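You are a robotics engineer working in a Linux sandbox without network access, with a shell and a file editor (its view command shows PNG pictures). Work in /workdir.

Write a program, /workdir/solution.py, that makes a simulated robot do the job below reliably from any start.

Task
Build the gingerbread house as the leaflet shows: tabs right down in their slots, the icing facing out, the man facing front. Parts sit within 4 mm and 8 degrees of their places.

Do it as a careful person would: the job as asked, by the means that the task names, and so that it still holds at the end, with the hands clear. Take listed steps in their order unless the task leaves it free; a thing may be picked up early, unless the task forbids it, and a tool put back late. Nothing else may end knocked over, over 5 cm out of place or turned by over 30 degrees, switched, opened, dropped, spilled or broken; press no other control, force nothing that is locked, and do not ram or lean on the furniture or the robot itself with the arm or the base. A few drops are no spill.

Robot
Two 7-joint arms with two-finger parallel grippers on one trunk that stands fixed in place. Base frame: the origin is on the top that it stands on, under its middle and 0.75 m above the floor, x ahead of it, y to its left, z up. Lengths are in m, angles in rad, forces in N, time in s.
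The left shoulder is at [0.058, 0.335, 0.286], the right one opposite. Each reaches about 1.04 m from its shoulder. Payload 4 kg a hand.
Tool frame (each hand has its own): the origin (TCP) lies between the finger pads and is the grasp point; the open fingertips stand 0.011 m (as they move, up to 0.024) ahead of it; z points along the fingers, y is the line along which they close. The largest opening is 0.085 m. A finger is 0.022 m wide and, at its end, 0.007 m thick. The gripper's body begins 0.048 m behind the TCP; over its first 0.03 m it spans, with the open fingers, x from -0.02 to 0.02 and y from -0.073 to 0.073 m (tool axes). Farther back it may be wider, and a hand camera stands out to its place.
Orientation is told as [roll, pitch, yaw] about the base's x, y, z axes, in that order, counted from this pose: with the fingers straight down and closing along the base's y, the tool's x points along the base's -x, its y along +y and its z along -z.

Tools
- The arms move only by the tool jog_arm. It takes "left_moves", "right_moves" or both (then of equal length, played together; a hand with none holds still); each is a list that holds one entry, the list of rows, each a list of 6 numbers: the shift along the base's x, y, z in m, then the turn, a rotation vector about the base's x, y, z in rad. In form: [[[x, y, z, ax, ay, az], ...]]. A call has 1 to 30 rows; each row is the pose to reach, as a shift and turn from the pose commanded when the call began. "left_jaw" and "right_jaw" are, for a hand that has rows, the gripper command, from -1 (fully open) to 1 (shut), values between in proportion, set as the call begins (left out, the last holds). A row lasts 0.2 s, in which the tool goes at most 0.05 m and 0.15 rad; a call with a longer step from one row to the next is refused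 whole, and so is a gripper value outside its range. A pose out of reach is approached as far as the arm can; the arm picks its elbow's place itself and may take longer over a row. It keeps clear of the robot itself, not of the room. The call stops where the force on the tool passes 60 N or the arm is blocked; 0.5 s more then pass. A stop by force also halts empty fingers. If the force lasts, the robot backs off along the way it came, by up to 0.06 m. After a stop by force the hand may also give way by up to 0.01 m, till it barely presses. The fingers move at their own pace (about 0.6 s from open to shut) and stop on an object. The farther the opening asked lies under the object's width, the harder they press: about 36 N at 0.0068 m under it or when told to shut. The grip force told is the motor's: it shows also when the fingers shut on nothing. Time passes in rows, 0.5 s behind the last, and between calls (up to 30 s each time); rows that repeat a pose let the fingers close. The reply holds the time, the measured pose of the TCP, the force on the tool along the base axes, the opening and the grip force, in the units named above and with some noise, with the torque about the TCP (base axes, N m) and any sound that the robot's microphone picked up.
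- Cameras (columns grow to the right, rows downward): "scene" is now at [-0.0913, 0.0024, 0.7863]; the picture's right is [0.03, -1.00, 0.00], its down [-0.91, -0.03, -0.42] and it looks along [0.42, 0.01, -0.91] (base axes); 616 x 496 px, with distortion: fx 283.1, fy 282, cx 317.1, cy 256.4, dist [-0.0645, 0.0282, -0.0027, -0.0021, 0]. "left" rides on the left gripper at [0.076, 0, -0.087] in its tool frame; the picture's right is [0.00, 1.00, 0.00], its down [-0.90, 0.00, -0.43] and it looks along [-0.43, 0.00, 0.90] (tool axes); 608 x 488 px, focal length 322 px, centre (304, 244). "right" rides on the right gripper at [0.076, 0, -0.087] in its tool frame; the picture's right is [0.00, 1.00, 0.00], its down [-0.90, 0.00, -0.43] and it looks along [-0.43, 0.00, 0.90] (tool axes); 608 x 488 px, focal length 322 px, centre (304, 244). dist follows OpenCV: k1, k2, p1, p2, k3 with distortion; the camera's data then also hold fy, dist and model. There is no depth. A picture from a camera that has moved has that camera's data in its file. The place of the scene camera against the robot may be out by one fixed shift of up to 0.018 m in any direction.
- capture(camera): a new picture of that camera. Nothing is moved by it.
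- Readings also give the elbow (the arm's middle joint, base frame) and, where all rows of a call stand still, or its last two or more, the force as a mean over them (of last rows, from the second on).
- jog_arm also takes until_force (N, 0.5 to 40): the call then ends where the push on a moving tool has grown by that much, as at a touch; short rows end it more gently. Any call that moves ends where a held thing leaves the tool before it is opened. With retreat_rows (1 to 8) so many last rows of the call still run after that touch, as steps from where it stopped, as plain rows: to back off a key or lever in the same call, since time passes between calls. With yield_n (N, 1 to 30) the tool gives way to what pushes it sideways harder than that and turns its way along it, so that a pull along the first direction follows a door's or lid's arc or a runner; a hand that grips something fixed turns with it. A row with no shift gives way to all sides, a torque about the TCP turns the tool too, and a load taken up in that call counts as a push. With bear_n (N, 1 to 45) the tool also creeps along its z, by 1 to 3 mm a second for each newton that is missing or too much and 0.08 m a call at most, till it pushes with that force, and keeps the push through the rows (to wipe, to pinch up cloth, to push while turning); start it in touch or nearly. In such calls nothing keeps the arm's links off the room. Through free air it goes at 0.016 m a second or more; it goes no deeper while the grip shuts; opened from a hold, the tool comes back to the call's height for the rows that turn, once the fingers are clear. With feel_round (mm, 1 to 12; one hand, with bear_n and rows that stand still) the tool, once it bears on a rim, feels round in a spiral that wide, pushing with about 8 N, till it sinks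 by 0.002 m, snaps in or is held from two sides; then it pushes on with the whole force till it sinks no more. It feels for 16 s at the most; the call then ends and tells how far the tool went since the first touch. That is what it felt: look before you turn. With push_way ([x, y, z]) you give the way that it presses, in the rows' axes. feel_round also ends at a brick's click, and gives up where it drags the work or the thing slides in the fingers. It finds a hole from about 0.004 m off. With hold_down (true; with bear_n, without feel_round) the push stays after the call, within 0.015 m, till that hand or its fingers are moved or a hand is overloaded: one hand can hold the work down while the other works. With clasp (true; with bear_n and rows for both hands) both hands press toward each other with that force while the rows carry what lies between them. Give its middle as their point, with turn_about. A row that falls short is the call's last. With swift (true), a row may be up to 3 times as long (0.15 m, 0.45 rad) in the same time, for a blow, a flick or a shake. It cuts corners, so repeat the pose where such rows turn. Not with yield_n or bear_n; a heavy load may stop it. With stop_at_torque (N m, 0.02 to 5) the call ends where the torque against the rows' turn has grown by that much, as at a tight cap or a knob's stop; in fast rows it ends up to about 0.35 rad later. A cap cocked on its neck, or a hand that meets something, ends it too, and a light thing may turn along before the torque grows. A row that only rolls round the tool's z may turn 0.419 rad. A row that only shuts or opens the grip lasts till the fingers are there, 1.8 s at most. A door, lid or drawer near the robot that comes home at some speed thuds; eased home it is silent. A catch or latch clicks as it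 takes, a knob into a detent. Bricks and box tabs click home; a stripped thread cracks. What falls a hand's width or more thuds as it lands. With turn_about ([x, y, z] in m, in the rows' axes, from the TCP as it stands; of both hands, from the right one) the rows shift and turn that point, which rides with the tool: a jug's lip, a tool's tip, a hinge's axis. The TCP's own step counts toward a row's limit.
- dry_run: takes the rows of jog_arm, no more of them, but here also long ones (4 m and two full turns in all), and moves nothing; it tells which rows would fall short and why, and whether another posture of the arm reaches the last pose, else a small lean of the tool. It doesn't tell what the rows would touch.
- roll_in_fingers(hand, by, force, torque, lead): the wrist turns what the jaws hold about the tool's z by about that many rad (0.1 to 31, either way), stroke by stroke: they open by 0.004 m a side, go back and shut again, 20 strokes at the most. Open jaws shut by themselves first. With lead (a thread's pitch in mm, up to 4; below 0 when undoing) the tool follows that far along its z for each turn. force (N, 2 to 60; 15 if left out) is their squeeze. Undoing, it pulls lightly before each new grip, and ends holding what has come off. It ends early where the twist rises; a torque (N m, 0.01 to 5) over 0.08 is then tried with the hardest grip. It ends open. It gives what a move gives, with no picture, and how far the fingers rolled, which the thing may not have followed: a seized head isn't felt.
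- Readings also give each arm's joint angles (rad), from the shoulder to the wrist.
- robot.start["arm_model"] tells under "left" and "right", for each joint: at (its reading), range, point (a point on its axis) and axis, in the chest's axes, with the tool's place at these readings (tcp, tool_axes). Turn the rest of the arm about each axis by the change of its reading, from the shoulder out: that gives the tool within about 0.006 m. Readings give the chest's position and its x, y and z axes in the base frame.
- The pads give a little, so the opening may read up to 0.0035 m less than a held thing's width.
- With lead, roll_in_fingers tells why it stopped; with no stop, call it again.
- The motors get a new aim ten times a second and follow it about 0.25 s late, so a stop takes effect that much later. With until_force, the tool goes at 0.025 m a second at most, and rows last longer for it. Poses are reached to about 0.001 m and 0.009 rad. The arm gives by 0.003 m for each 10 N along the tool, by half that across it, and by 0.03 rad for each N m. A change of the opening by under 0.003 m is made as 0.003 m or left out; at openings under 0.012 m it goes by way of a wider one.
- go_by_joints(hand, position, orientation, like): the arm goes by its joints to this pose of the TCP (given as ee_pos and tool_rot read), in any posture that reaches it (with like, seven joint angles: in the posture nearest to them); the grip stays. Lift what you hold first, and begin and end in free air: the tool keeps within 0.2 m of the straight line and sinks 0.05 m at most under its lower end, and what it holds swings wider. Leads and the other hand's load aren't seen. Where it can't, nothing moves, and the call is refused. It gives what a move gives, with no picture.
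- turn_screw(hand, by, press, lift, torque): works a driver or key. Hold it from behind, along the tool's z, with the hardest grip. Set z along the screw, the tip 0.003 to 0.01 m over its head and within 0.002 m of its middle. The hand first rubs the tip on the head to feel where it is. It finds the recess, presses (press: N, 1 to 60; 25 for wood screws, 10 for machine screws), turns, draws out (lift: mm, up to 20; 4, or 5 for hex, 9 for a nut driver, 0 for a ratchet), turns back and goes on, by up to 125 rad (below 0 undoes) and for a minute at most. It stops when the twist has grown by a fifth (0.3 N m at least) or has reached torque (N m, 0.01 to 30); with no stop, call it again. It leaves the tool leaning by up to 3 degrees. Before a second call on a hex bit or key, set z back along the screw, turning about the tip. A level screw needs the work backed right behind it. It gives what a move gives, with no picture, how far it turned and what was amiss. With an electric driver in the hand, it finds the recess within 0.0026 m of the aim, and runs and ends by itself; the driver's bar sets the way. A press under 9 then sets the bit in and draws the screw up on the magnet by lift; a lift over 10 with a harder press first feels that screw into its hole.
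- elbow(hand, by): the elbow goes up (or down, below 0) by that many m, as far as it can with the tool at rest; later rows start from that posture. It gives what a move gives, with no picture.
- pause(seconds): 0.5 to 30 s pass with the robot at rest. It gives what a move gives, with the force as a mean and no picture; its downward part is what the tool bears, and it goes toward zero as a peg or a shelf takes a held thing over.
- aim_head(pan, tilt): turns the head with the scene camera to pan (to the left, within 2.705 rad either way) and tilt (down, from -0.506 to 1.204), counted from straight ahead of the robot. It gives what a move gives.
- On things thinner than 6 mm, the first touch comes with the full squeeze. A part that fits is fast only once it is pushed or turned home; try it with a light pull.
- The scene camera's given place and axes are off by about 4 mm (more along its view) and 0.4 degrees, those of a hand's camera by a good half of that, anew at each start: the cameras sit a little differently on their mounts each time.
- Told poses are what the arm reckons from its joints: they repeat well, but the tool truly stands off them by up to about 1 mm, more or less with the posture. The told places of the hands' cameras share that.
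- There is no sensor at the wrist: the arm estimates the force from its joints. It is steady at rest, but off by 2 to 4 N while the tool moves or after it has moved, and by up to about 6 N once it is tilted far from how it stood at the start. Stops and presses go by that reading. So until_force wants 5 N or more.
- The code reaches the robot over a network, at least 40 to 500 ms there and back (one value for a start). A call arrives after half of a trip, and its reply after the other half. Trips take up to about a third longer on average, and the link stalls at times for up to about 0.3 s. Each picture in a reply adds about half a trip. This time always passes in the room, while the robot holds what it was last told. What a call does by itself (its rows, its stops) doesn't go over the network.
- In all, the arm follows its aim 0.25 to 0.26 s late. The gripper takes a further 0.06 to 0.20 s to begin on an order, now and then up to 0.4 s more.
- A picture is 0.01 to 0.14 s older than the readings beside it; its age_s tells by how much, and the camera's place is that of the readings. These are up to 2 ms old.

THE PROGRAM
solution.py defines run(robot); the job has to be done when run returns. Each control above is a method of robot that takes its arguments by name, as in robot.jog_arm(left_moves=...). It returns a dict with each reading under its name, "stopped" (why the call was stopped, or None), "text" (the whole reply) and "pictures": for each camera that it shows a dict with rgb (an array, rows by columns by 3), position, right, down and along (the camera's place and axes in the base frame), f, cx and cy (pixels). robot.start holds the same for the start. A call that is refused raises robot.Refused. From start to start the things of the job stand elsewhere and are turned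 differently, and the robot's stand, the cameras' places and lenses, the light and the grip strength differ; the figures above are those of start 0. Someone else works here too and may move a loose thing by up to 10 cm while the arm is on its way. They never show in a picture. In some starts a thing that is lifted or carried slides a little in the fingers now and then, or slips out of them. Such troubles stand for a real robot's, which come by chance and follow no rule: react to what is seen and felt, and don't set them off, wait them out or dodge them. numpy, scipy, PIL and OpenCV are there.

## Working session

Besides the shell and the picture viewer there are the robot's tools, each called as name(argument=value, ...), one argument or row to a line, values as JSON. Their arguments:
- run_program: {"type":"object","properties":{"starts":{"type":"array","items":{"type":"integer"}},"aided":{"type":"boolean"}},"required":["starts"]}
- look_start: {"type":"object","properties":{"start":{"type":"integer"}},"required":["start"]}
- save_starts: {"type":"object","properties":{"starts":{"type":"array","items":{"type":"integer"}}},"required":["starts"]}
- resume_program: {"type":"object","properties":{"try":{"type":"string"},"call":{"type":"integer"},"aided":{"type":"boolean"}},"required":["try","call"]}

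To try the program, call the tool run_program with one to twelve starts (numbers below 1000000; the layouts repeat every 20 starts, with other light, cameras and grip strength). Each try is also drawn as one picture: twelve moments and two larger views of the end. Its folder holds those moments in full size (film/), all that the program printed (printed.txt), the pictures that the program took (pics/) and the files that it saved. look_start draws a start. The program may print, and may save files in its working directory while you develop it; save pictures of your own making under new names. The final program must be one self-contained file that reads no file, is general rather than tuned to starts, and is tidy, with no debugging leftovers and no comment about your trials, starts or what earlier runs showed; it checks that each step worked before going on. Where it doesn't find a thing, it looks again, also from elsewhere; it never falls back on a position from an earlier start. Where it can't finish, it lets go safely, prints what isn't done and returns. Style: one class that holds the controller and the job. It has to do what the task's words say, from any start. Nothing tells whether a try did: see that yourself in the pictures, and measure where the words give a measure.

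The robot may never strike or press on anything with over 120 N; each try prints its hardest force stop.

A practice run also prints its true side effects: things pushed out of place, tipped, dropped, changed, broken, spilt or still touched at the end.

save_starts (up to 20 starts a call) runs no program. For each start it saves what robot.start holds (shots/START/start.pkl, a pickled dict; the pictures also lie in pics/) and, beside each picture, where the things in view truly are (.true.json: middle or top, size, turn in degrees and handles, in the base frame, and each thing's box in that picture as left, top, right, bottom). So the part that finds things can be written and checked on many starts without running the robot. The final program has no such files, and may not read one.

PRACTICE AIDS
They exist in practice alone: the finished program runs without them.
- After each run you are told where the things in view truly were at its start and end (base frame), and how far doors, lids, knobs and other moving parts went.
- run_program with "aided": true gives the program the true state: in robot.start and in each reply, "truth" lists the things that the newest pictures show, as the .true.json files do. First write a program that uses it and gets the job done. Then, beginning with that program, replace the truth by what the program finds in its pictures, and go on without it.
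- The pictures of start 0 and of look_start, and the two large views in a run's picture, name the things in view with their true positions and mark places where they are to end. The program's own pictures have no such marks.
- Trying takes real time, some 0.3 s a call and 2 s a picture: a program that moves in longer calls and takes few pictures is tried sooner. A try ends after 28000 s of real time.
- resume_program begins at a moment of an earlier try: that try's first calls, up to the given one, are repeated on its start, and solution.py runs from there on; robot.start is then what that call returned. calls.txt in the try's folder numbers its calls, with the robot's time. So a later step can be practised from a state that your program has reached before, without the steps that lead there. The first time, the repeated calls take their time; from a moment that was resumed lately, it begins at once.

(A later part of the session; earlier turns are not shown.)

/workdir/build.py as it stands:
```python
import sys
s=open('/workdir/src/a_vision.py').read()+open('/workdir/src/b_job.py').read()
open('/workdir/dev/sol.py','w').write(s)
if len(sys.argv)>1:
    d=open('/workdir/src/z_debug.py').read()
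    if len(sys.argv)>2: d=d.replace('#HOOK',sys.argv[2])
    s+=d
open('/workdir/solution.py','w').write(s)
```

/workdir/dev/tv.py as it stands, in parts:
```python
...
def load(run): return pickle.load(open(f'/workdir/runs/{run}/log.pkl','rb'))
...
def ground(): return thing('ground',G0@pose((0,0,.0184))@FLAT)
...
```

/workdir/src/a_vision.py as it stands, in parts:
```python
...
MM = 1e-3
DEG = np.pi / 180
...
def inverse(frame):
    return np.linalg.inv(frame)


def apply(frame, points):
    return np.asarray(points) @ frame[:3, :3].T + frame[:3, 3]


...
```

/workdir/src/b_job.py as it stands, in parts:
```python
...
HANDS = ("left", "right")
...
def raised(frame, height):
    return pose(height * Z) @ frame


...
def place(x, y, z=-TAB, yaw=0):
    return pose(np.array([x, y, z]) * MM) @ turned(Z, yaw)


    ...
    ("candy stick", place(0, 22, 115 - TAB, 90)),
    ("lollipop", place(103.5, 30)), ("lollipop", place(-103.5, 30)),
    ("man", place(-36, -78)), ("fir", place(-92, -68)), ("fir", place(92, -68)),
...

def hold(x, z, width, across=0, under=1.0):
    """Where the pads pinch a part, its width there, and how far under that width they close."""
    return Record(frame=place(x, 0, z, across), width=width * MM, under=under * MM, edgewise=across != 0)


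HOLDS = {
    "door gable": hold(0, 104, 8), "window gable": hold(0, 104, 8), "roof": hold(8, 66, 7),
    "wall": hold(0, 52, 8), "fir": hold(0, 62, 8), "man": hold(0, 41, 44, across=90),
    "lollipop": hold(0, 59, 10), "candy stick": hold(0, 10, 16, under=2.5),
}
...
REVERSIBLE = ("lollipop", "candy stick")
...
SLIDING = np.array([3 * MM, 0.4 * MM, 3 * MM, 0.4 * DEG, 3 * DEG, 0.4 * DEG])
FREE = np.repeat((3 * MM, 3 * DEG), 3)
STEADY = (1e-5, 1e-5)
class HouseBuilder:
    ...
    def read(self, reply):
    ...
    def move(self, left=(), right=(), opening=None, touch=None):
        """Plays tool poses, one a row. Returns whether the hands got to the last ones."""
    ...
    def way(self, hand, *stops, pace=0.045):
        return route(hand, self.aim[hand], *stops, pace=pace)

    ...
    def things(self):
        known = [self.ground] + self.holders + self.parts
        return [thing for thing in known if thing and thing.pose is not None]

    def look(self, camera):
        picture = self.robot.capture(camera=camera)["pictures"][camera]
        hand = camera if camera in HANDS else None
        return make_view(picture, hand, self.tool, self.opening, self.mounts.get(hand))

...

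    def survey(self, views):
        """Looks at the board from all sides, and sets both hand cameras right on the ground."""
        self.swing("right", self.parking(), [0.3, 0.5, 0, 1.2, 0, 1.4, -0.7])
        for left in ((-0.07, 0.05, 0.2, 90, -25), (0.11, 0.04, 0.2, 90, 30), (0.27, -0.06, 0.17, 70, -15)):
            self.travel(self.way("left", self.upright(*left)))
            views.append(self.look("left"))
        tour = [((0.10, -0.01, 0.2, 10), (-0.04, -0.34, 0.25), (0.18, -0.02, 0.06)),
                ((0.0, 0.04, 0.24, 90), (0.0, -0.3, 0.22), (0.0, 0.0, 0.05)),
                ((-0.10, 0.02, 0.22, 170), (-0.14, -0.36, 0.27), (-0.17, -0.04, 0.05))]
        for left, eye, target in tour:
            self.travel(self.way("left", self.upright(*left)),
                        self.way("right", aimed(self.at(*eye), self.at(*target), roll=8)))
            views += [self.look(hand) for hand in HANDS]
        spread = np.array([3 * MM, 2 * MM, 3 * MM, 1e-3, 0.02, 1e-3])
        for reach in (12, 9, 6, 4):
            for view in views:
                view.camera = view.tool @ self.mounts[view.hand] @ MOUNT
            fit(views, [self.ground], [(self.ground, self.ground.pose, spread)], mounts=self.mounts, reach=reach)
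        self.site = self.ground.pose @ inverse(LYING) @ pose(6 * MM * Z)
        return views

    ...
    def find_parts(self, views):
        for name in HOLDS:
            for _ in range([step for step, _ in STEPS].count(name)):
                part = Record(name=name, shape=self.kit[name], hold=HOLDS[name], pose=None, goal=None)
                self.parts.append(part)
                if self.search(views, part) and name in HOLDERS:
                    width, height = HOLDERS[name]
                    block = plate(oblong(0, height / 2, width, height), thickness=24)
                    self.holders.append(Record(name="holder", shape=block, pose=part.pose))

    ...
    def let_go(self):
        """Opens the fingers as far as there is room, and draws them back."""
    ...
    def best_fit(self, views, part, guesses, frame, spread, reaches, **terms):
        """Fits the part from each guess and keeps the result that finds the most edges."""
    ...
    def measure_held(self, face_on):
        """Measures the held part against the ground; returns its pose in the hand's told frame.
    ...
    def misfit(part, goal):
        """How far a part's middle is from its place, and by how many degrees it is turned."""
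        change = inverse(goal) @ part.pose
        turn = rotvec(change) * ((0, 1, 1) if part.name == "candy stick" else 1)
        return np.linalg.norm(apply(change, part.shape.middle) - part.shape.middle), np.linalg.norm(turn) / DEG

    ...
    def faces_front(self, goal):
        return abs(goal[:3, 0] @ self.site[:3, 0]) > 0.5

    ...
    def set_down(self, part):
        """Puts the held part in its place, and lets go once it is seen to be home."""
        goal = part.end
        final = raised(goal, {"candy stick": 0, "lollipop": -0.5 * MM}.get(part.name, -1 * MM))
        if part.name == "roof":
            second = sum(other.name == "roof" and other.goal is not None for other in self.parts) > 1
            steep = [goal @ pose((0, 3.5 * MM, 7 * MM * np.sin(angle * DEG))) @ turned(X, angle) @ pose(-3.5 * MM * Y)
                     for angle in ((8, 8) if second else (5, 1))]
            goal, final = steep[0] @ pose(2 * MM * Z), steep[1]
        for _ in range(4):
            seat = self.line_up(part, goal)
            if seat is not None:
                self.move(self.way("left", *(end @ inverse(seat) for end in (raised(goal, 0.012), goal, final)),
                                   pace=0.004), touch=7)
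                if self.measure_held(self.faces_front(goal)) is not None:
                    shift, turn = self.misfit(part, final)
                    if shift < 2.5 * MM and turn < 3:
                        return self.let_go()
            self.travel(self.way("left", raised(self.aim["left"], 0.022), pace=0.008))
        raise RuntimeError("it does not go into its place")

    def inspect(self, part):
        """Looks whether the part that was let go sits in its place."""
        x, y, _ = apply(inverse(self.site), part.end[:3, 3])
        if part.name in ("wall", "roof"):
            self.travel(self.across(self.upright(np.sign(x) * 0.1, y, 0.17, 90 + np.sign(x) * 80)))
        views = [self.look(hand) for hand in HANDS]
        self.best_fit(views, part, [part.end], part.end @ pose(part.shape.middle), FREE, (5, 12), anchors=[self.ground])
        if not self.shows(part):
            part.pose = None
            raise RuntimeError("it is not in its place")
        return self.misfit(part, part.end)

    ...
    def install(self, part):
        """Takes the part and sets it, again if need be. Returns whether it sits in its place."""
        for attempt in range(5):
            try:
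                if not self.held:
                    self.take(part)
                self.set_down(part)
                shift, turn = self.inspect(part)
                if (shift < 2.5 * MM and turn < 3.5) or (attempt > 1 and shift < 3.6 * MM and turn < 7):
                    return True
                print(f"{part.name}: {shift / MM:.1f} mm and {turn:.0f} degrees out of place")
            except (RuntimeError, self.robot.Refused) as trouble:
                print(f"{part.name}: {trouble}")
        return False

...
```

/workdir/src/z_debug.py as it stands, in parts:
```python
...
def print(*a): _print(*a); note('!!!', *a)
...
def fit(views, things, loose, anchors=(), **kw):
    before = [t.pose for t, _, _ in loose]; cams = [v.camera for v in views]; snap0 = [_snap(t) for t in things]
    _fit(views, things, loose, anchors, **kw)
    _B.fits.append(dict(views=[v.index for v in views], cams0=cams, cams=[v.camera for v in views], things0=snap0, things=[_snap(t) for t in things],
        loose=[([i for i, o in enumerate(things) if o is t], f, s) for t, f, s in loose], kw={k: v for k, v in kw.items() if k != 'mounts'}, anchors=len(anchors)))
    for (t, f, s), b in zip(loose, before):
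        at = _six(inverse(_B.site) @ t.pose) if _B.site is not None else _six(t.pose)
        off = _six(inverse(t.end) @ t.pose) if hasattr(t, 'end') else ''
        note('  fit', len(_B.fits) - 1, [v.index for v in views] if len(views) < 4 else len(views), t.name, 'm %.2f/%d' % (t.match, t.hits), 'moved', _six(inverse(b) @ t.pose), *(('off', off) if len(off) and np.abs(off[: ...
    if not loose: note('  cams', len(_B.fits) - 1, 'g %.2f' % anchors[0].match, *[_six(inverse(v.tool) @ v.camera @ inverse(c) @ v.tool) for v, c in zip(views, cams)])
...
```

View /workdir/start0/pics/000_scene.png

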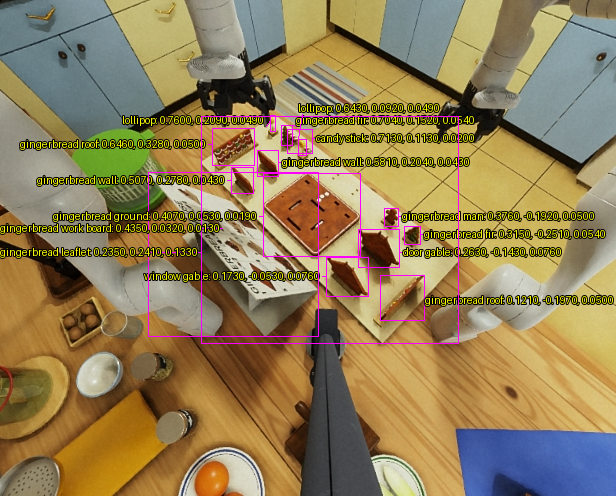

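```bash
cd /workdir && grep -h -A1 "INSPECT lollipop" runs/012_*/detail.txt runs/013_*/detail.txt | grep -v '^--' | paste - - | cut -c1-150 | head -60; python3 - <<'E'
import json,glob
f=glob.glob('/workdir/shots/0/pics/*scene*.true.json')[0]
d=json.load(open(f))
print(type(d)); 
for t in (d if isinstance(d,list) else d.get('things',d)): print(t)
E
```

```text
INSPECT lollipop 5.7 5.4 m 0.54/108	  TRUTH lollipop [-2.78 -0.71 -2.31] 45.0 5 [0.014, 0.09]
INSPECT lollipop 5.8 5.5 m 0.55/110	  TRUTH lollipop [-3.49 -1.42 -2.31] 46.0 6 [0.014, 0.09]
INSPECT lollipop 4.9 3.1 m 0.66/105	  TRUTH lollipop [ 2.17  1.42 -2.31] 45.0 6 [0.014, 0.09]
INSPECT lollipop 3.8 3.6 m 0.55/104	  TRUTH lollipop [-2.07 -0.   -2.31] 45.0 3 [0.014, 0.089]
INSPECT lollipop 5.9 6.2 m 0.63/124	  TRUTH lollipop [-3.49  1.41 -2.31] 46.0 5 [0.014, 0.09]
INSPECT lollipop 5.5 5.1 m 0.63/121	  TRUTH lollipop [-3.16 -0.09 -3.08] 45.0 5 [0.014, 0.09]
INSPECT lollipop 5.2 4.8 m 0.68/131	  TRUTH lollipop [-3.16  1.33 -3.08] 45.0 5 [0.014, 0.09]
INSPECT lollipop 5.5 5.3 m 0.64/130	  TRUTH lollipop [-3.16  1.33 -3.08] 45.0 6 [0.014, 0.09]
INSPECT lollipop 5.6 3.5 m 0.41/70	  TRUTH lollipop [-1.04 -2.21 -3.1 ] 45.0 6 [0.014, 0.089]
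INSPECT lollipop 5.0 5.3 m 0.59/120	  TRUTH lollipop [-2.45 -3.62 -3.09] 45.0 5 [0.014, 0.09]
INSPECT lollipop 5.9 6.1 m 0.67/132	  TRUTH lollipop [-2.86  0.79 -2.64] 45.0 6 [0.014, 0.09]
INSPECT lollipop 5.4 5.5 m 0.49/96	  TRUTH lollipop [-1.45 -3.46 -2.63] 45.0 6 [0.014, 0.089]
INSPECT lollipop 5.4 5.3 m 0.62/125	  TRUTH lollipop [-2.86 -0.63 -2.64] 45.0 5 [0.014, 0.09]
INSPECT lollipop 6.1 6.4 m 0.64/125	  TRUTH lollipop [-1.45  2.2  -2.64] 45.0 6 [0.014, 0.089]
INSPECT lollipop 5.5 5.7 m 0.58/109	  TRUTH lollipop [-2.86 -0.63 -2.64] 45.0 5 [0.014, 0.09]
INSPECT lollipop 6.1 7.4 m 0.75/149	  TRUTH lollipop [-3.34  1.52 -3.69] 45.0 6 [0.014, 0.09]
INSPECT lollipop 2.7 1.2 m 0.74/137	  TRUTH lollipop [-0.86 -1.34 -1.38] 45.0 2 [0.015, 0.089]
INSPECT lollipop 2.5 1.7 m 0.74/137	  TRUTH lollipop [-1.56 -0.64 -1.38] 45.0 1 [0.015, 0.089]
INSPECT lollipop 5.6 4.3 m 0.62/105	  TRUTH lollipop [ 0.56 -2.76 -1.38] 45.0 6 [0.014, 0.089]
INSPECT lollipop 1.5 0.3 m 0.72/126	  TRUTH lollipop [-0.15 -0.64 -1.38] 45.0 0 [0.015, 0.089]
INSPECT lollipop 5.5 5.3 m 0.73/145	  TRUTH lollipop [-2.98  0.78 -1.38] 45.0 5 [0.014, 0.09]
INSPECT lollipop 4.2 4.1 m 0.72/153	  TRUTH lollipop [ 1.97  0.07 -1.38] 45.0 5 [0.014, 0.09]
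INSPECT lollipop 1.6 0.5 m 0.77/129	  TRUTH lollipop [-0.34  1.44 -2.53] 45.0 1 [0.015, 0.089]
INSPECT lollipop 4.8 2.8 m 0.80/125	  TRUTH lollipop [ 1.78  2.15 -2.53] 45.0 5 [0.014, 0.09]
INSPECT lollipop 4.8 4.2 m 0.77/120	  TRUTH lollipop [ 1.78  3.56 -2.53] 45.0 6 [0.014, 0.09]
INSPECT lollipop 5.9 5.3 m 0.65/124	  TRUTH lollipop [-2.46 -0.69 -2.54] 45.0 6 [0.014, 0.09]
INSPECT lollipop 6.1 5.9 m 0.63/118	  TRUTH lollipop [-1.75 -1.39 -2.54] 45.0 7 [0.014, 0.089]
INSPECT lollipop 6.7 4.7 m 0.82/178	  TRUTH lollipop [-0.35  5.68 -2.54] 45.0 7 [0.014, 0.089]
<class 'dict'>
{'name': 'door gable', 'centre': [0.263, -0.143, 0.076], 'size': [0.149, 0.011, 0.128], 'yaw': 45.0, 'tilt': 0, 'foot_top_z': [0.012, 0.141], 'box': [358, 229, 399, 267]}
{'name': 'window gable', 'centre': [0.173, -0.053, 0.076], 'size': [0.149, 0.008, 0.128], 'yaw': 45.0, 'tilt': 0, 'foot_top_z': [0.012, 0.141], 'box': [326, 257, 368, 296]}
{'name': 'gingerbread wall', 'centre': [0.581, 0.204, 0.043], 'size': [0.09, 0.011, 0.062], 'yaw': 45.0, 'tilt': 0, 'foot_top_z': [0.012, 0.075], 'box': [257, 150, 278, 176]}
{'name': 'gingerbread wall', 'centre': [0.507, 0.278, 0.043], 'size': [0.09, 0.011, 0.062], 'yaw': 45.0, 'tilt': 0, 'foot_top_z': [0.012, 0.075], 'box': [231, 167, 253, 193]}
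{'name': 'gingerbread fir', 'centre': [0.315, -0.251, 0.054], 'size': [0.052, 0.008, 0.084], 'yaw': 45.0, 'tilt': 0, 'foot_top_z': [0.012, 0.097], 'box': [404, 226, 420, 244]}
{'name': 'gingerbread fir', 'centre': [0.704, 0.152, 0.054], 'size': [0.052, 0.008, 0.084], 'yaw': 45.0, 'tilt': 0, 'foot_top_z': [0.012, 0.097], 'box': [281, 125, 292, 145]}
{'name': 'gingerbread man', 'centre': [0.376, -0.192, 0.05], 'size': [0.044, 0.011, 0.076], 'yaw': 45.0, 'tilt': 0, 'foot_top_z': [0.012, 0.088], 'box': [384, 208, 398, 226]}
{'name': 'gingerbread roof', 'centre': [0.121, -0.197, 0.05], 'size': [0.15, 0.01, 0.076], 'yaw': 135.0, 'tilt': 0, 'foot_top_z': [0.012, 0.088], 'box': [380, 275, 424, 320]}
{'name': 'gingerbread roof', 'centre': [0.646, 0.328, 0.05], 'size': [0.15, 0.01, 0.076], 'yaw': -45.0, 'tilt': 0, 'foot_top_z': [0.012, 0.088], 'box': [212, 128, 254, 165]}
{'name': 'candy stick', 'centre': [0.713, 0.113, 0.02], 'size': [0.14, 0.016, 0.016], 'yaw': 42.0, 'tilt': 13, 'foot_top_z': [0.01, 0.029], 'box': [287, 129, 312, 153]}
{'name': 'lollipop', 'centre': [0.643, 0.092, 0.049], 'size': [0.028, 0.01, 0.074], 'yaw': 45.0, 'tilt': 0, 'foot_top_z': [0.012, 0.086], 'box': [298, 139, 306, 155]}
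{'name': 'lollipop', 'centre': [0.76, 0.209, 0.049], 'size': [0.028, 0.01, 0.074], 'yaw': 45.0, 'tilt': 0, 'foot_top_z': [0.012, 0.086], 'box': [270, 115, 275, 131]}
{'name': 'gingerbread leaflet', 'centre': [0.235, 0.241, 0.133], 'size': [0.42, 0.193, 0.265], 'yaw': 45.0, 'tilt': 0, 'foot_top_z': [0.0, 0.265], 'box': [148, 172, 318, 336]}
{'name': 'gingerbread ground', 'centre': [0.407, 0.053, 0.019], 'size': [0.25, 0.2, 0.014], 'yaw': 45.0, 'tilt': 0, 'foot_top_z': [0.012, 0.026], 'box': [263, 173, 360, 256]}
{'name': 'gingerbread work board', 'centre': [0.435, 0.032, 0.013], 'size': [0.86, 0.35, 0.026], 'yaw': 45.0, 'tilt': 0, 'foot_top_z': [0.0, 0.026], 'box': [201, 116, 458, 343]}
```

```bash
cd /workdir && awk '/===== lollipop/{f=1} f' runs/012_start118/detail.txt | cut -c1-210 | head -90
```

```text
===== lollipop call 158
plan lollipop [  0.    0.   76.5   0.    0.  180. ] gaps [37.   24.42]
159 306.8 jog 21  [ 195.  -140.5  119.2] F [0.5, 0.4, -0.2] w 0.0199 0.1  jL [ 0.5  1.   0.6  0.8 -0.5  1.4 -0.9] jR [-0.   0.7  0.4  1.1 -0.2  1.5 -0.6]
  fit 110 [70] lollipop m 0.46/25 moved [ 0.86  0.3  -0.   -0.02  0.06 -1.25] at [ 195.59 -139.67  -12.08    0.06    0.31   -1.08]
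  fit 111 [70] lollipop m 0.44/24 moved [ 0.85  0.33 -0.01 -0.02  0.06 -1.35] at [ 195.59 -139.64  -12.09    0.06    0.31   -1.18]
plan lollipop [  0.    0.   76.5   0.    0.  180. ] gaps [37.   24.42]
161 310.6 jog 8 U [ 196.3 -139.5   63.6] F [0.4, -0.4, 0.3] w 0.0199 0.2 
162 312.0 jog 2  [ 196.2 -139.5   63.7] F [0.4, -0.4, 0.5] w 0.0095 3.2 
GRIP lollipop 1 {'left': 0.0095, 'right': 0.0851} 3.2
163 313.4 jog 3  [ 196.5 -139.6   84.1] F [-0.2, -0.5, -1.0] w 0.0095 3.1 
164 317.6 jog 13  [103.4  29.8  85.2] F [-0.2, 0.2, -1.3] w 0.0095 3.2  jL [ 0.7  0.6  0.6  1.8 -0.4  0.9 -0.7] jR [ 0.3  1.   0.2  0.7 -0.8  1.7 -1.4]
  cams 112 g 0.78 [ 0.    0.25 -0.23 -0.01 -0.01 -0.01] [ 0.25 -0.03  0.26  0.    0.03 -0.01]
  fit 113 [71, 72] lollipop m 0.55/76 moved [1.22 0.03 1.13 0.   0.7  0.  ] off [ 0.96 -0.4  19.74  0.04  0.74 -0.01]
  fit 114 [71, 72] lollipop m 0.50/68 moved [ 1.14  0.02 -0.03  0.02  0.96 -0.  ] off [ 0.88 -0.4  18.58  0.06  0.99 -0.01]
  fit 115 [71, 72] lollipop m 0.46/66 moved [ 0.89  0.02 -0.15  0.02 -0.07  0.  ] off [ 0.59 -0.4  18.46  0.06  1.97 -0.01]
  fit 116 [71, 72] lollipop m 0.50/68 moved [ 0.92  0.02 -0.15  0.   -0.19  0.  ] off [ 0.62 -0.41 18.46  0.04  1.85 -0.01]
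167 320.9 jog 6 U [101.7  29.8  66.6] F [0.0, -0.6, 2.8] w 0.0095 2.6 
  cams 117 g 0.78 [ 0.21  0.35 -0.62 -0.02 -0.01 -0.01] [-0.19 -0.25 -0.01  0.02  0.   -0.01]
  fit 118 [73, 74] lollipop m 0.43/53 moved [ 0.2   0.23  0.97  0.12 -0.67  0.  ] off [ 0.77 -0.42  2.53  0.04 -0.79 -0.01]
  fit 119 [73, 74] lollipop m 0.53/64 moved [-0.27  0.21  1.    0.12 -0.19  0.  ] off [ 0.3  -0.43  2.56  0.04 -0.31 -0.01]
  fit 120 [73, 74] lollipop m 0.32/18 moved [ 0.73 -0.    0.08 -0.   -0.56 -0.  ] off [-2.64 -0.62 19.75 -0.08 17.32 -0.03]
  fit 121 [73, 74] lollipop m 0.30/17 moved [ 0.74 -0.    0.09 -0.   -0.61 -0.  ] off [-2.63 -0.62 19.76 -0.08 17.27 -0.03]
170 323.6 jog 3  [101.1  29.6  87.1] F [-0.1, 0.4, -0.9] w 0.0095 3.0 
171 326.9 jog 9  [101.5  30.4  82.5] F [0.2, 0.2, 0.0] w 0.0095 2.9 
  cams 122 g 0.78 [ 0.21  0.44 -0.39 -0.03 -0.01  0.  ] [ 0.33 -0.14  0.01  0.    0.03 -0.01]
  fit 123 [75, 76] lollipop m 0.58/75 moved [ 0.74 -0.72  0.67 -0.41  0.82 -0.01] off [ 0.69 -0.48 18.9  -0.26  0.62 -0.03]
  fit 124 [75, 76] lollipop m 0.58/73 moved [ 0.68 -0.72  0.53 -0.4   0.93 -0.01] off [ 0.63 -0.48 18.75 -0.25  0.73 -0.03]
  fit 125 [75, 76] lollipop m 0.51/71 moved [-0.69 -0.79  0.44 -0.39  0.52 -0.03] off [-0.62 -0.55 16.76 -0.24  4.32 -0.04]
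  fit 126 [75, 76] lollipop m 0.53/75 moved [-0.67 -0.79  0.45 -0.4   0.47 -0.03] off [-0.6  -0.55 16.78 -0.25  4.27 -0.04]
174 330.4 jog 7 U [101.2  29.9  64.9] F [1.1, 0.2, 4.1] w 0.0095 3.3 
  cams 127 g 0.77 [ 0.37  0.31 -0.6  -0.02 -0.01 -0.  ] [-0.22 -0.32  0.09  0.02 -0.   -0.02]
  fit 128 [77, 78] lollipop m 0.39/45 moved [-0.65  0.19 -0.06  0.1  -0.07  0.  ] off [ 0.42 -0.49  1.47 -0.04  0.09 -0.02]
  fit 129 [77, 78] lollipop m 0.53/62 moved [-1.23  0.17  1.34  0.1  -0.1   0.  ] off [-0.16 -0.51  2.88 -0.03  0.06 -0.02]
  fit 130 [77, 78] lollipop m 0.33/45 moved [ 1.07  0.19 -0.19  0.11 -1.02 -0.01] off [ 1.68 -0.51 12.28 -0.03 -8.86 -0.06]
  fit 131 [77, 78] lollipop m 0.35/45 moved [ 1.06  0.19 -0.18  0.11 -0.98 -0.01] off [ 1.68 -0.51 12.28 -0.03 -8.82 -0.06]
177 333.0 jog 3  [99.4 30.8 84.7] F [1.1, 0.1, -1.7] w 0.0095 2.7 
178 335.6 jog 9  [101.7  31.1  79.9] F [0.7, 0.2, -0.7] w 0.0095 2.7 
  cams 132 g 0.77 [ 0.18  0.68 -0.4  -0.03 -0.01  0.01] [ 0.32 -0.19  0.18  0.01  0.03 -0.01]
  fit 133 [79, 80] lollipop m 0.59/75 moved [ 1.42 -0.23  0.32 -0.21 -0.19 -0.  ] off [ 1.57  0.21 17.99 -0.08 -0.07 -0.03]
  fit 134 [79, 80] lollipop m 0.61/76 moved [ 1.26 -0.24  0.39 -0.2   0.16 -0.  ] off [ 1.42  0.21 18.05 -0.07  0.28 -0.03]
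  fit 135 [79, 80] lollipop m 0.51/72 moved [ 0.97 -0.2   0.33 -0.16  0.86  0.01] off [ 2.71  0.23 20.48 -0.04 -5.02 -0.05]
  fit 136 [79, 80] lollipop m 0.58/76 moved [ 0.74 -0.2  -0.95 -0.19  2.43  0.02] off [ 2.61  0.23 19.18 -0.06 -3.45 -0.04]
181 339.1 jog 7 U [100.3  29.8  63.1] F [0.0, -0.4, 4.2] w 0.0095 3.2 
  cams 137 g 0.78 [ 0.08  0.38 -0.64 -0.02 -0.01  0.  ] [-0.23 -0.33  0.08  0.02  0.   -0.01]
  fit 138 [81, 82] lollipop m 0.48/54 moved [ 0.12  0.59 -0.13  0.23 -0.34  0.02] off [ 0.32 -0.44  1.31 -0.07 -0.52 -0.01]
  fit 139 [81, 82] lollipop m 0.52/59 moved [-0.35  0.57 -0.1   0.23  0.46  0.02] off [-0.16 -0.46  1.33 -0.07  0.27 -0.01]
  fit 140 [81, 82] lollipop m 0.43/57 moved [ 0.64  0.54 -0.17  0.24 -0.31 -0.01] off [ 0.32 -0.5   9.84 -0.06 -6.5  -0.06]
  fit 141 [81, 82] lollipop m 0.42/54 moved [ 1.63  0.56 -0.25  0.24 -1.63 -0.02] off [ 1.31 -0.48  9.87 -0.07 -7.81 -0.06]
184 341.6 jog 1  [100.2  31.3  60.6] F [0.1, -1.0, -0.3] w 0.0235 0.1 
185 343.4 jog 5  [ 99.1  30.7 121.3] F [0.4, 0.3, -1.0] w 0.0235 0.2 
  fit 142 [83, 84] lollipop m 0.56/109 moved [ 0.33 -0.46  0.25 -2.64 -2.85 -1.62] off [ 0.33 -0.46  0.25 -2.64 -2.85 -1.62]
  fit 143 [83, 84] lollipop m 0.75/149 moved [ 1.76 -0.66 -1.38 -2.93 -6.77 -0.97] off [ 1.76 -0.66 -1.38 -2.93 -6.77 -0.97]
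INSPECT lollipop 6.1 7.4 m 0.75/149
  TRUTH lollipop [-3.34  1.52 -3.69] 45.0 6 [0.014, 0.09]
!!! lollipop: 6.1 mm and 7 degrees out of place
plan lollipop [  0.    0.   76.5   0.    0.  180. ] gaps [16.5  24.42]
188 347.6 jog 11  [ 89.7  35.5 119.7] F [0.1, 0.4, -0.4] w 0.0196 0.1  jL [ 0.9  0.5  0.7  1.9 -0.3  0.8 -0.8] jR [-0.   0.7  0.4  1.1 -0.2  1.5 -0.6]
  fit 144 [85] lollipop m 0.75/51 moved [-0.58  0.37 -0.    0.15 -0.04  0.5 ] off [ 1.2  -0.28 -1.47 -2.81 -6.8  -0.46]
  fit 145 [85] lollipop m 0.75/51 moved [-0.59  0.37 -0.    0.15 -0.04  0.5 ] off [ 1.19 -0.28 -1.47 -2.81 -6.8  -0.47]
plan lollipop [  0.    0.   76.5   0.    0.  180. ] gaps [16.01 24.42]
190 351.1 jog 8 U [95.6 34.5 64.6] F [-0.2, 0.7, -0.3] w 0.0196 0.1 
191 352.6 jog 2  [95.7 34.  65. ] F [-0.3, 0.5, -0.1] w 0.0101 1.5 
GRIP lollipop 1 {'left': 0.0101, 'right': 0.0851} 1.5
192 353.9 jog 3  [95.9 33.6 85.4] F [0.3, -1.0, -1.5] w 0.0101 1.7 
193 357.7 jog 11  [104.1  30.1  85.2] F [-0.1, 0.4, 0.1] w 0.0101 1.3  jL [ 0.7  0.6  0.6  1.8 -0.4  0.9 -0.7] jR [ 0.3  1.   0.2  0.8 -0.8  1.7 -1.4]
  cams 146 g 0.77 [ 0.13  0.39 -0.24 -0.02 -0.01  0.01] [ 0.32  0.08  0.02 -0.01  0.03 -0.02]
  fit 147 [86, 87] lollipop m 0.56/75 moved [ 0.07 -0.24  1.6  -0.09  1.38 -0.  ] off [ 1.25 -0.84 19.91 -0.29  1.06 -0.15]
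  fit 148 [86, 87] lollipop m 0.54/72 moved [ 0.07 -0.24  1.49 -0.09  1.36 -0.  ] off [ 1.24 -0.84 19.81 -0.29  1.04 -0.15]
  fit 149 [86, 87] lollipop m 0.47/64 moved [-0.04 -0.28  0.18 -0.15 -0.48 -0.01] off [-0.99 -0.89 17.05 -0.34  7.2  -0.16]
  fit 150 [86, 87] lollipop m 0.47/64 moved [-0.02 -0.28  0.18 -0.15 -0.5  -0.01] off [-0.97 -0.88 17.05 -0.34  7.18 -0.16]
196 361.3 jog 8 U [101.7  30.   64.9] F [0.7, 0.7, 1.7] w 0.0095 1.1 
  cams 151 g 0.80 [ 0.18  0.35 -0.63 -0.02 -0.01 -0.01] [ 0.14 -0.04  0.06  0.    0.02  0.01]
  fit 152 [88, 89] lollipop m 0.34/36 moved [-1.    0.16 -0.17  0.06  1.76  0.  ] off [-1.   -0.25 -0.15  0.12  1.91 -0.12]
  fit 153 [88, 89] lollipop m 0.44/44 moved [-0.88  0.14 -0.16  0.05  0.42  0.  ] off [-0.87 -0.27 -0.14  0.1   0.57 -0.13]
  fit 154 [88, 89] lollipop m 0.49/43 moved [ 1.27  0.14 -0.2   0.05  0.13  0.01] off [-2.94 -0.29 12.35  0.11 10.28 -0.1 ]
  fit 155 [88, 89] lollipop m 0.51/48 moved [ 1.5   0.16 -0.16  0.05 -0.04  0.01] off [-2.71 -0.28 12.35  0.12 10.11 -0.1 ]
199 363.7 jog 1  [101.6  30.1  64.7] F [0.6, 0.5, -0.3] w 0.0235 0.1 
200 365.6 jog 5  [100.3  29.9 125.2] F [1.1, 0.1, -1.3] w 0.0235 0.1 
  fit 156 [90, 91] lollipop m 0.00/0 moved [ 0.  0. -0.  0. -0.  0.] off [ 0.  0. -0.  0. -0.  0.]
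  fit 157 [90, 91] lollipop m 0.02/3 moved [ 3.37 -1.03  0.06 -0.29 -0.95 -0.  ] off [ 3.37 -1.03  0.06 -0.29 -0.95 -0.  ]
!!! lollipop: it is not in its place
203 372.3 jog 20  [  0.1 -99.7 199.6] F [-0.2, -0.3, -1.6] w 0.0851 0.1  jL [ 0.7  0.6  0.2  1.2 -0.1  1.3  0.3] jR [-0.   0.7  0.4  1.1 -0.3  1.5 -0.6]
  fit 158 [92] lollipop m 0.09/11 moved [ 2.66  1.4   0.01 -0.12  0.1   0.15] at [182.66  -2.6  -11.99  -0.12   0.1    0.15]
search lollipop True 0.33 0.09
plan lollipop [  0.    0.   76.5   0.    0.  180. ] gaps [39.5  24.42]
205 377.9 jog 16  [183.4  -2.4 119.3] F [0.5, 0.2, -0.5] w 0.0199 0.1  jL [ 0.6  0.7  0.6  1.5 -0.4  1.1 -0.6] jR [-0.   0.7  0.4  1.1 -0.3  1.5 -0.6]
  fit 159 [93] lollipop m 0.00/0 moved [-0.  0.  0. -0. -0. -0.] at [182.66  -2.6  -11.99  -0.12   0.1    0.15]
  fit 160 [93] lollipop m 0.00/0 moved [-0.  0.  0. -0. -0. -0.] at [182.66  -2.6  -11.99  -0.12   0.1    0.15]
207 382.3 jog 16  [  -0.9 -100.   199.9] F [0.8, -0.2, -0.8] w 0.0851 0.0  jL [ 0.7  0.6  0.2  1.2 -0.2  1.3  0.3] jR [-0.   0.7  0.4  1.1 -0.3  1.5 -0.6]
  fit 161 [94] lollipop m 0.07/9 moved [ 1.82  2.08  0.01 -0.1   0.13  0.52] at [181.82  -1.92 -11.99  -0.1    0.13   0.52]
```

```bash
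cd /workdir && grep -h EXP runs/013_start111/detail.txt runs/013_start113/detail.txt | cut -c1-330
```

```text
EXP 2 wide [-0.88 -0.48 -1.91 -0.1   0.34 -0.23] [(2, [0.459, 0.146, 0.052], [0.015, 0.089])] [(2, [0.459, 0.146, 0.052], [0.015, 0.089])]
EXP 0.5 wide [-0.09  0.44 -0.91  0.04 -0.25 -0.19] [(1, [0.458, 0.146, 0.052], [0.015, 0.089])] [(1, [0.458, 0.146, 0.052], [0.015, 0.089])]
EXP 2 two [-1.06 -0.17 -1.84 -0.02  1.09 -0.01] [(6, [0.461, 0.146, 0.052], [0.014, 0.089])] [(6, [0.461, 0.146, 0.052], [0.014, 0.089])]
EXP 3.5 wide [-0.85 -0.11 -2.   -0.11  0.54  0.03] [(0, [0.459, 0.147, 0.052], [0.015, 0.089])] [(0, [0.459, 0.147, 0.052], [0.015, 0.089])]
EXP 2 slow [-0.73 -0.43 -2.29 -0.2   0.31  0.01] [(5, [0.456, 0.146, 0.052], [0.014, 0.09])] [(5, [0.456, 0.146, 0.052], [0.014, 0.09])]
EXP 2 pinch [-0.4  -0.   -2.11  0.04  0.33 -0.09] [(1, [0.459, 0.148, 0.052], [0.015, 0.089]), (1, [0.459, 0.147, 0.052], [0.015, 0.089])] [(5, [0.46, 0.149, 0.052], [0.014, 0.09])]
EXP 2 wide [-0.09  0.12 -2.76 -0.13  0.15 -0.02] [(1, [0.458, 0.148, 0.052], [0.015, 0.089])] [(1, [0.458, 0.148, 0.052], [0.015, 0.089])]
EXP 0.5 wide [-0.41  0.02 -1.17  0.1   0.92 -0.02] [(5, [0.459, 0.15, 0.052], [0.014, 0.09])] [(5, [0.459, 0.15, 0.052], [0.014, 0.09])]
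EXP 2 two [-0.12 -0.08 -3.26  0.08  0.39 -0.2 ] [(6, [0.458, 0.151, 0.052], [0.014, 0.09])] [(6, [0.458, 0.151, 0.052], [0.014, 0.09])]
EXP 3.5 wide [ 0.14 -0.14 -3.04 -0.16 -1.03 -0.  ] [(6, [0.458, 0.145, 0.052], [0.014, 0.09])] [(6, [0.458, 0.145, 0.052], [0.014, 0.09])]
EXP 2 slow [-0.28 -0.07 -2.16 -0.18  0.26  0.01] [(7, [0.459, 0.145, 0.052], [0.014, 0.089])] [(7, [0.459, 0.145, 0.052], [0.014, 0.089])]
EXP 2 pinch [-0.71 -0.21 -2.54  0.27  1.23 -0.04] [(7, [0.455, 0.152, 0.052], [0.014, 0.089]), (7, [0.455, 0.151, 0.052], [0.014, 0.089])] [(7, [0.455, 0.151, 0.052], [0.014, 0.089])]
```

```bash
cd /workdir && cp src/a_vision.py dev/a_vision_013.py && cp src/b_job.py dev/b_job_013.py && python3 - <<'E'
import re
p='/workdir/src/b_job.py'; s=open(p).read()
def rep(a,b,n=1):
    global s
    assert s.count(a)==n,(a,s.count(a)); s=s.replace(a,b)
rep('def hold(x, z, width, across=0, under=1.0):','def hold(x, z, width, across=0, under=0.87):')
rep('''    "door gable": hold(0, 104, 8), "window gable": hold(0, 104, 8), "roof": hold(8, 66, 7),
    "wall": hold(0, 52, 8), "fir": hold(0, 62, 8), "man": hold(0, 41, 44, across=90),
    "lollipop": hold(0, 59, 10), "candy stick": hold(0, 10, 16, under=2.5),''',
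'''    "door gable": hold(0, 103, 8), "window gable": hold(0, 103, 8), "roof": hold(8, 65, 7, under=1.3),
    "wall": hold(0, 51, 8), "fir": hold(0, 60, 8), "man": hold(0, 41, 44, across=90, under=2),
    "lollipop": hold(0, 59, 10, under=1.1), "candy stick": hold(0, 10, 16, under=2.5),''')
rep('''FREE = np.repeat''','''GLIDING = np.array([3 * MM, 0.1 * MM, 3 * MM, 1e-4, 2 * DEG, 1e-4])
FREE = np.repeat''')
rep('''        return np.linalg.norm(apply(change, part.shape.middle) - part.shape.middle), np.linalg.norm(turn) / DEG''',
'''        middle = part.shape.high * Z / 2
        return np.linalg.norm(apply(change, middle) - middle), np.linalg.norm(turn) / DEG''')
rep('''        final = raised(goal, {"candy stick": 0, "lollipop": -0.5 * MM}.get(part.name, -1 * MM))''',
'''        final = raised(goal, 0 if part.name in REVERSIBLE else -1 * MM)''')
rep('''                if self.measure_held(self.faces_front(goal)) is not None:
                    shift, turn = self.misfit(part, final)
                    if shift < 2.5 * MM and turn < 3:
                        return self.let_go()''',
'''                if self.measure_held(self.faces_front(goal) and part.name != "lollipop") is not None:
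                    shift, turn = self.misfit(part, final)
                    if shift < 2.5 * MM and turn < 3:
                        if part.name == "lollipop":
                            self.move(self.way("left", raised(self.aim["left"], -1.5 * MM), pace=0.001))
                        return self.let_go()''')
rep('''("lollipop", place(103.5, 30)), ("lollipop", place(-103.5, 30)),''','''("lollipop", place(103.5, 30, -10)), ("lollipop", place(-103.5, 30, -10)),''')
rep('''        views = [self.look(hand) for hand in HANDS]
        self.best_fit(views, part, [part.end],''','''        views = [self.look(hand) for hand in HANDS]
        self.follow_ground(views)
        self.best_fit(views, part, [part.end],''')
rep('''    def survey(self, views):''','''    def follow_ground(self, views):
        """The ground lies loose: keeps track of it and of the places and parts on it."""
        before = self.ground.pose
        fit([Record(**vars(view)) for view in views], self.things(), [(self.ground, before, GLIDING)])
        change = self.ground.pose @ inverse(before)
        self.site = change @ self.site
        for part in self.parts:
            if part.end is not None:
                part.end, part.pose = change @ part.end, change @ part.pose

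    def survey(self, views):''')
rep('pose=None, goal=None)','pose=None, goal=None, end=None)')
rep('''                if (shift < 2.5 * MM and turn < 3.5) or (attempt > 1 and shift < 3.6 * MM and turn < 7):''',
'''                leans = part.name == "lollipop"
                if (shift < 2.5 * MM and turn < 3.5 - leans) or (attempt > 1 + leans and shift < 3.8 * MM and turn < 7.5):''')
open(p,'w').write(s)
p='/workdir/src/z_debug.py'; s=open(p).read()
rep("if hasattr(t, 'end') else ''","if getattr(t, 'end', None) is not None else ''")
open(p,'w').write(s)
E
python3 build.py debug && python3 -c "import ast;ast.parse(open('solution.py').read())" && cat dev/t11.py && python3 dev/t11.py 2>&1 | tail -30
```

```text
import sys; sys.path.insert(0,'/workdir/dev')
from sol import *
import tv
np.set_printoptions(precision=2,suppress=True,linewidth=200)
B=HouseBuilder.__new__(HouseBuilder); B.kit=kit(); B.held=None
for shift in (0,.05):
    B.site=tv.G0@pose((shift,0,.0244)); B.ground=Record(name='ground',shape=B.kit['ground'],pose=B.site@pose(-6*MM*Z)@LYING)
    B.holders=[];B.parts=[]
    for t in tv.nominal():
        B.parts.append(Record(name=t.name,shape=B.kit[t.name],hold=HOLDS[t.name],pose=B.site@pose((0,0,-.0244))@inverse(tv.G0)@t.pose,goal=None))
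        w,h=HOLDERS[t.name]; B.holders.append(Record(name='holder',shape=plate(oblong(0,h/2,w,h),thickness=24),pose=B.parts[-1].pose))
    B.parts.append(Record(name='candy stick',shape=B.kit['candy stick'],hold=HOLDS['candy stick'],pose=B.site@pose((0.1,-.17,BOARD)),goal=None))
    for n,p in [('park',B.parking())]: a=posture('right',p); print(n,a.reach,a.twist)
    for l in ((-0.07, 0.05, 0.2, 90, -25), (0.11, 0.04, 0.2, 90, 30), (0.27, -0.06, 0.17, 70, -15),(0, -0.1, 0.2, 90), (0.25, -0.08, 0.2, 70), (-0.25, -0.08, 0.2, 110),(-0.25, 0.06, 0.22, 160), (0.25, 0.06, 0.22, 20)):
        a=posture('left',B.upright(*l)); print(l,'%.3f %.2f'%(a.reach,a.twist))
    for name,goal in STEPS:
        part=min([p for p in B.parts if p.name==name and p.goal is None],key=lambda p:B.effort(p,B.site@goal)); part.goal=goal
        o=B.plan(part); a,b=posture('left',o.start@o.grip),posture('left',o.end@o.grip)
        B.aim={'right':B.parking()}; w=posture('right',B.watcher_to(apply(o.end,part.shape.middle))[-1])
        print(name,tv.six(inverse(B.site)@o.start)[[0,1,5]],tv.six(o.grip@DOWN),np.array(o.gaps)*1000,'%.3f %.2f | %.3f %.2f | w %.3f'%(a.reach,a.twist,b.reach,b.twist,w.reach)); part.pose=o.end
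wall [230.  90.   0.] [ 0.   0.  68.5  0.   0.   0. ] [35.  13.5] 0.463 -2.23 | 0.448 -0.23 | w 0.656
roof [-380.   25.   90.] [ 8.   0.  82.5  0.   0.   0. ] [39.5  20.26] 0.544 0.68 | 0.448 0.33 | w 0.664
roof [365.  25. -90.] [  8.    0.   82.5   0.    0.  180. ] [39.5  -2.12] 0.607 -0.77 | 0.499 -0.50 | w 0.618
candy stick [ 100. -170.    0.] [  0.    0.   27.5   0.    0.  180. ] [8.68 3.1 ] 0.636 1.34 | 0.464 -0.11 | w 0.657
lollipop [ 195. -140.    0.] [  0.    0.   76.5   0.    0.  180. ] [37.   25.07] 0.644 1.18 | 0.457 1.22 | w 0.645
lollipop [ 360. -140.    0.] [ -7.12   0.    74.99 -37.42  -0.   176.07] [33.   24.02] 0.652 1.13 | 0.465 2.00 | w 0.563
man [-195. -150.    0.] [-0.   -3.64 58.12  9.42 -9.42 89.64] [19.15  9.79] 0.686 0.22 | 0.599 -0.02 | w 0.668
fir [-280. -150.    0.] [ 0.   0.  77.5  0.   0.   0. ] [39.5  14.24] 0.650 -1.20 | 0.529 -1.48 | w 0.621
fir [ 280. -140.    0.] [ -3.64   0.    77.12 -18.82  -0.   179.01] [39.5  13.18] 0.649 1.15 | 0.530 1.43 | w 0.696
park 0.6391923697291176 -0.7568398087033916
(-0.07, 0.05, 0.2, 90, -25) 0.464 0.26
(0.11, 0.04, 0.2, 90, 30) 0.582 -0.73
(0.27, -0.06, 0.17, 70, -15) 0.618 -0.86
(0, -0.1, 0.2, 90) 0.608 -0.18
(0.25, -0.08, 0.2, 70) 0.677 -0.93
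(-0.25, -0.08, 0.2, 110) 0.601 0.63
(-0.25, 0.06, 0.22, 160) 0.494 1.60
(0.25, 0.06, 0.22, 20) 0.584 -1.95
window gable [-240.   90.    0.] [  0.    0.  120.5   0.    0.    0. ] [39.5 55.1] 0.414 -1.19 | 0.418 1.32 | w 0.676
door gable [-240.  -35.    0.] [  0.    0.  120.5   0.    0.    0. ] [39.5  44.52] 0.526 -1.28 | 0.509 -1.77 | w 0.714
wall [230. -15.   0.] [  0.    0.   68.5   0.    0.  180. ] [35.  13.5] 0.575 0.95 | 0.440 -0.11 | w 0.643
wall [230.  90.   0.] [ 0.   0.  68.5  0.   0.   0. ] [35.  13.5] 0.495 -2.31 | 0.462 -0.34 | w 0.699
roof [-380.   25.   90.] [ 8.   0.  82.5  0.   0.   0. ] [39.5  20.26] 0.514 0.60 | 0.434 0.21 | w 0.706
roof [365.  25. -90.] [  8.    0.   82.5   0.    0.  180. ] [39.5  -2.12] 0.642 -0.82 | 0.525 -0.58 | w 0.660
candy stick [ 100. -170.    0.] [  0.    0.   27.5   0.    0.  180. ] [8.68 3.1 ] 0.650 1.26 | 0.471 -0.23 | w 0.699
lollipop [ 195. -140.    0.] [  0.    0.   76.5   0.    0.  180. ] [37.   25.07] 0.664 1.11 | 0.476 1.12 | w 0.687
lollipop [ 360. -140.    0.] [ -7.12   0.    74.99 -37.42  -0.   176.07] [33.   24.02] 0.675 1.07 | 0.447 1.89 | w 0.603
man [-195. -150.    0.] [-0.   -3.64 58.12  9.42 -9.42 89.64] [19.15  9.79] 0.677 0.15 | 0.602 -0.10 | w 0.707
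fir [-280. -150.    0.] [ 0.   0.  77.5  0.   0.   0. ] [39.5  14.24] 0.634 -1.27 | 0.527 -1.58 | w 0.659
fir [ 280. -140.    0.] [ -3.64   0.    77.12 -18.82  -0.   179.01] [39.5  13.18] 0.671 1.09 | 0.539 1.34 | w 0.698
```

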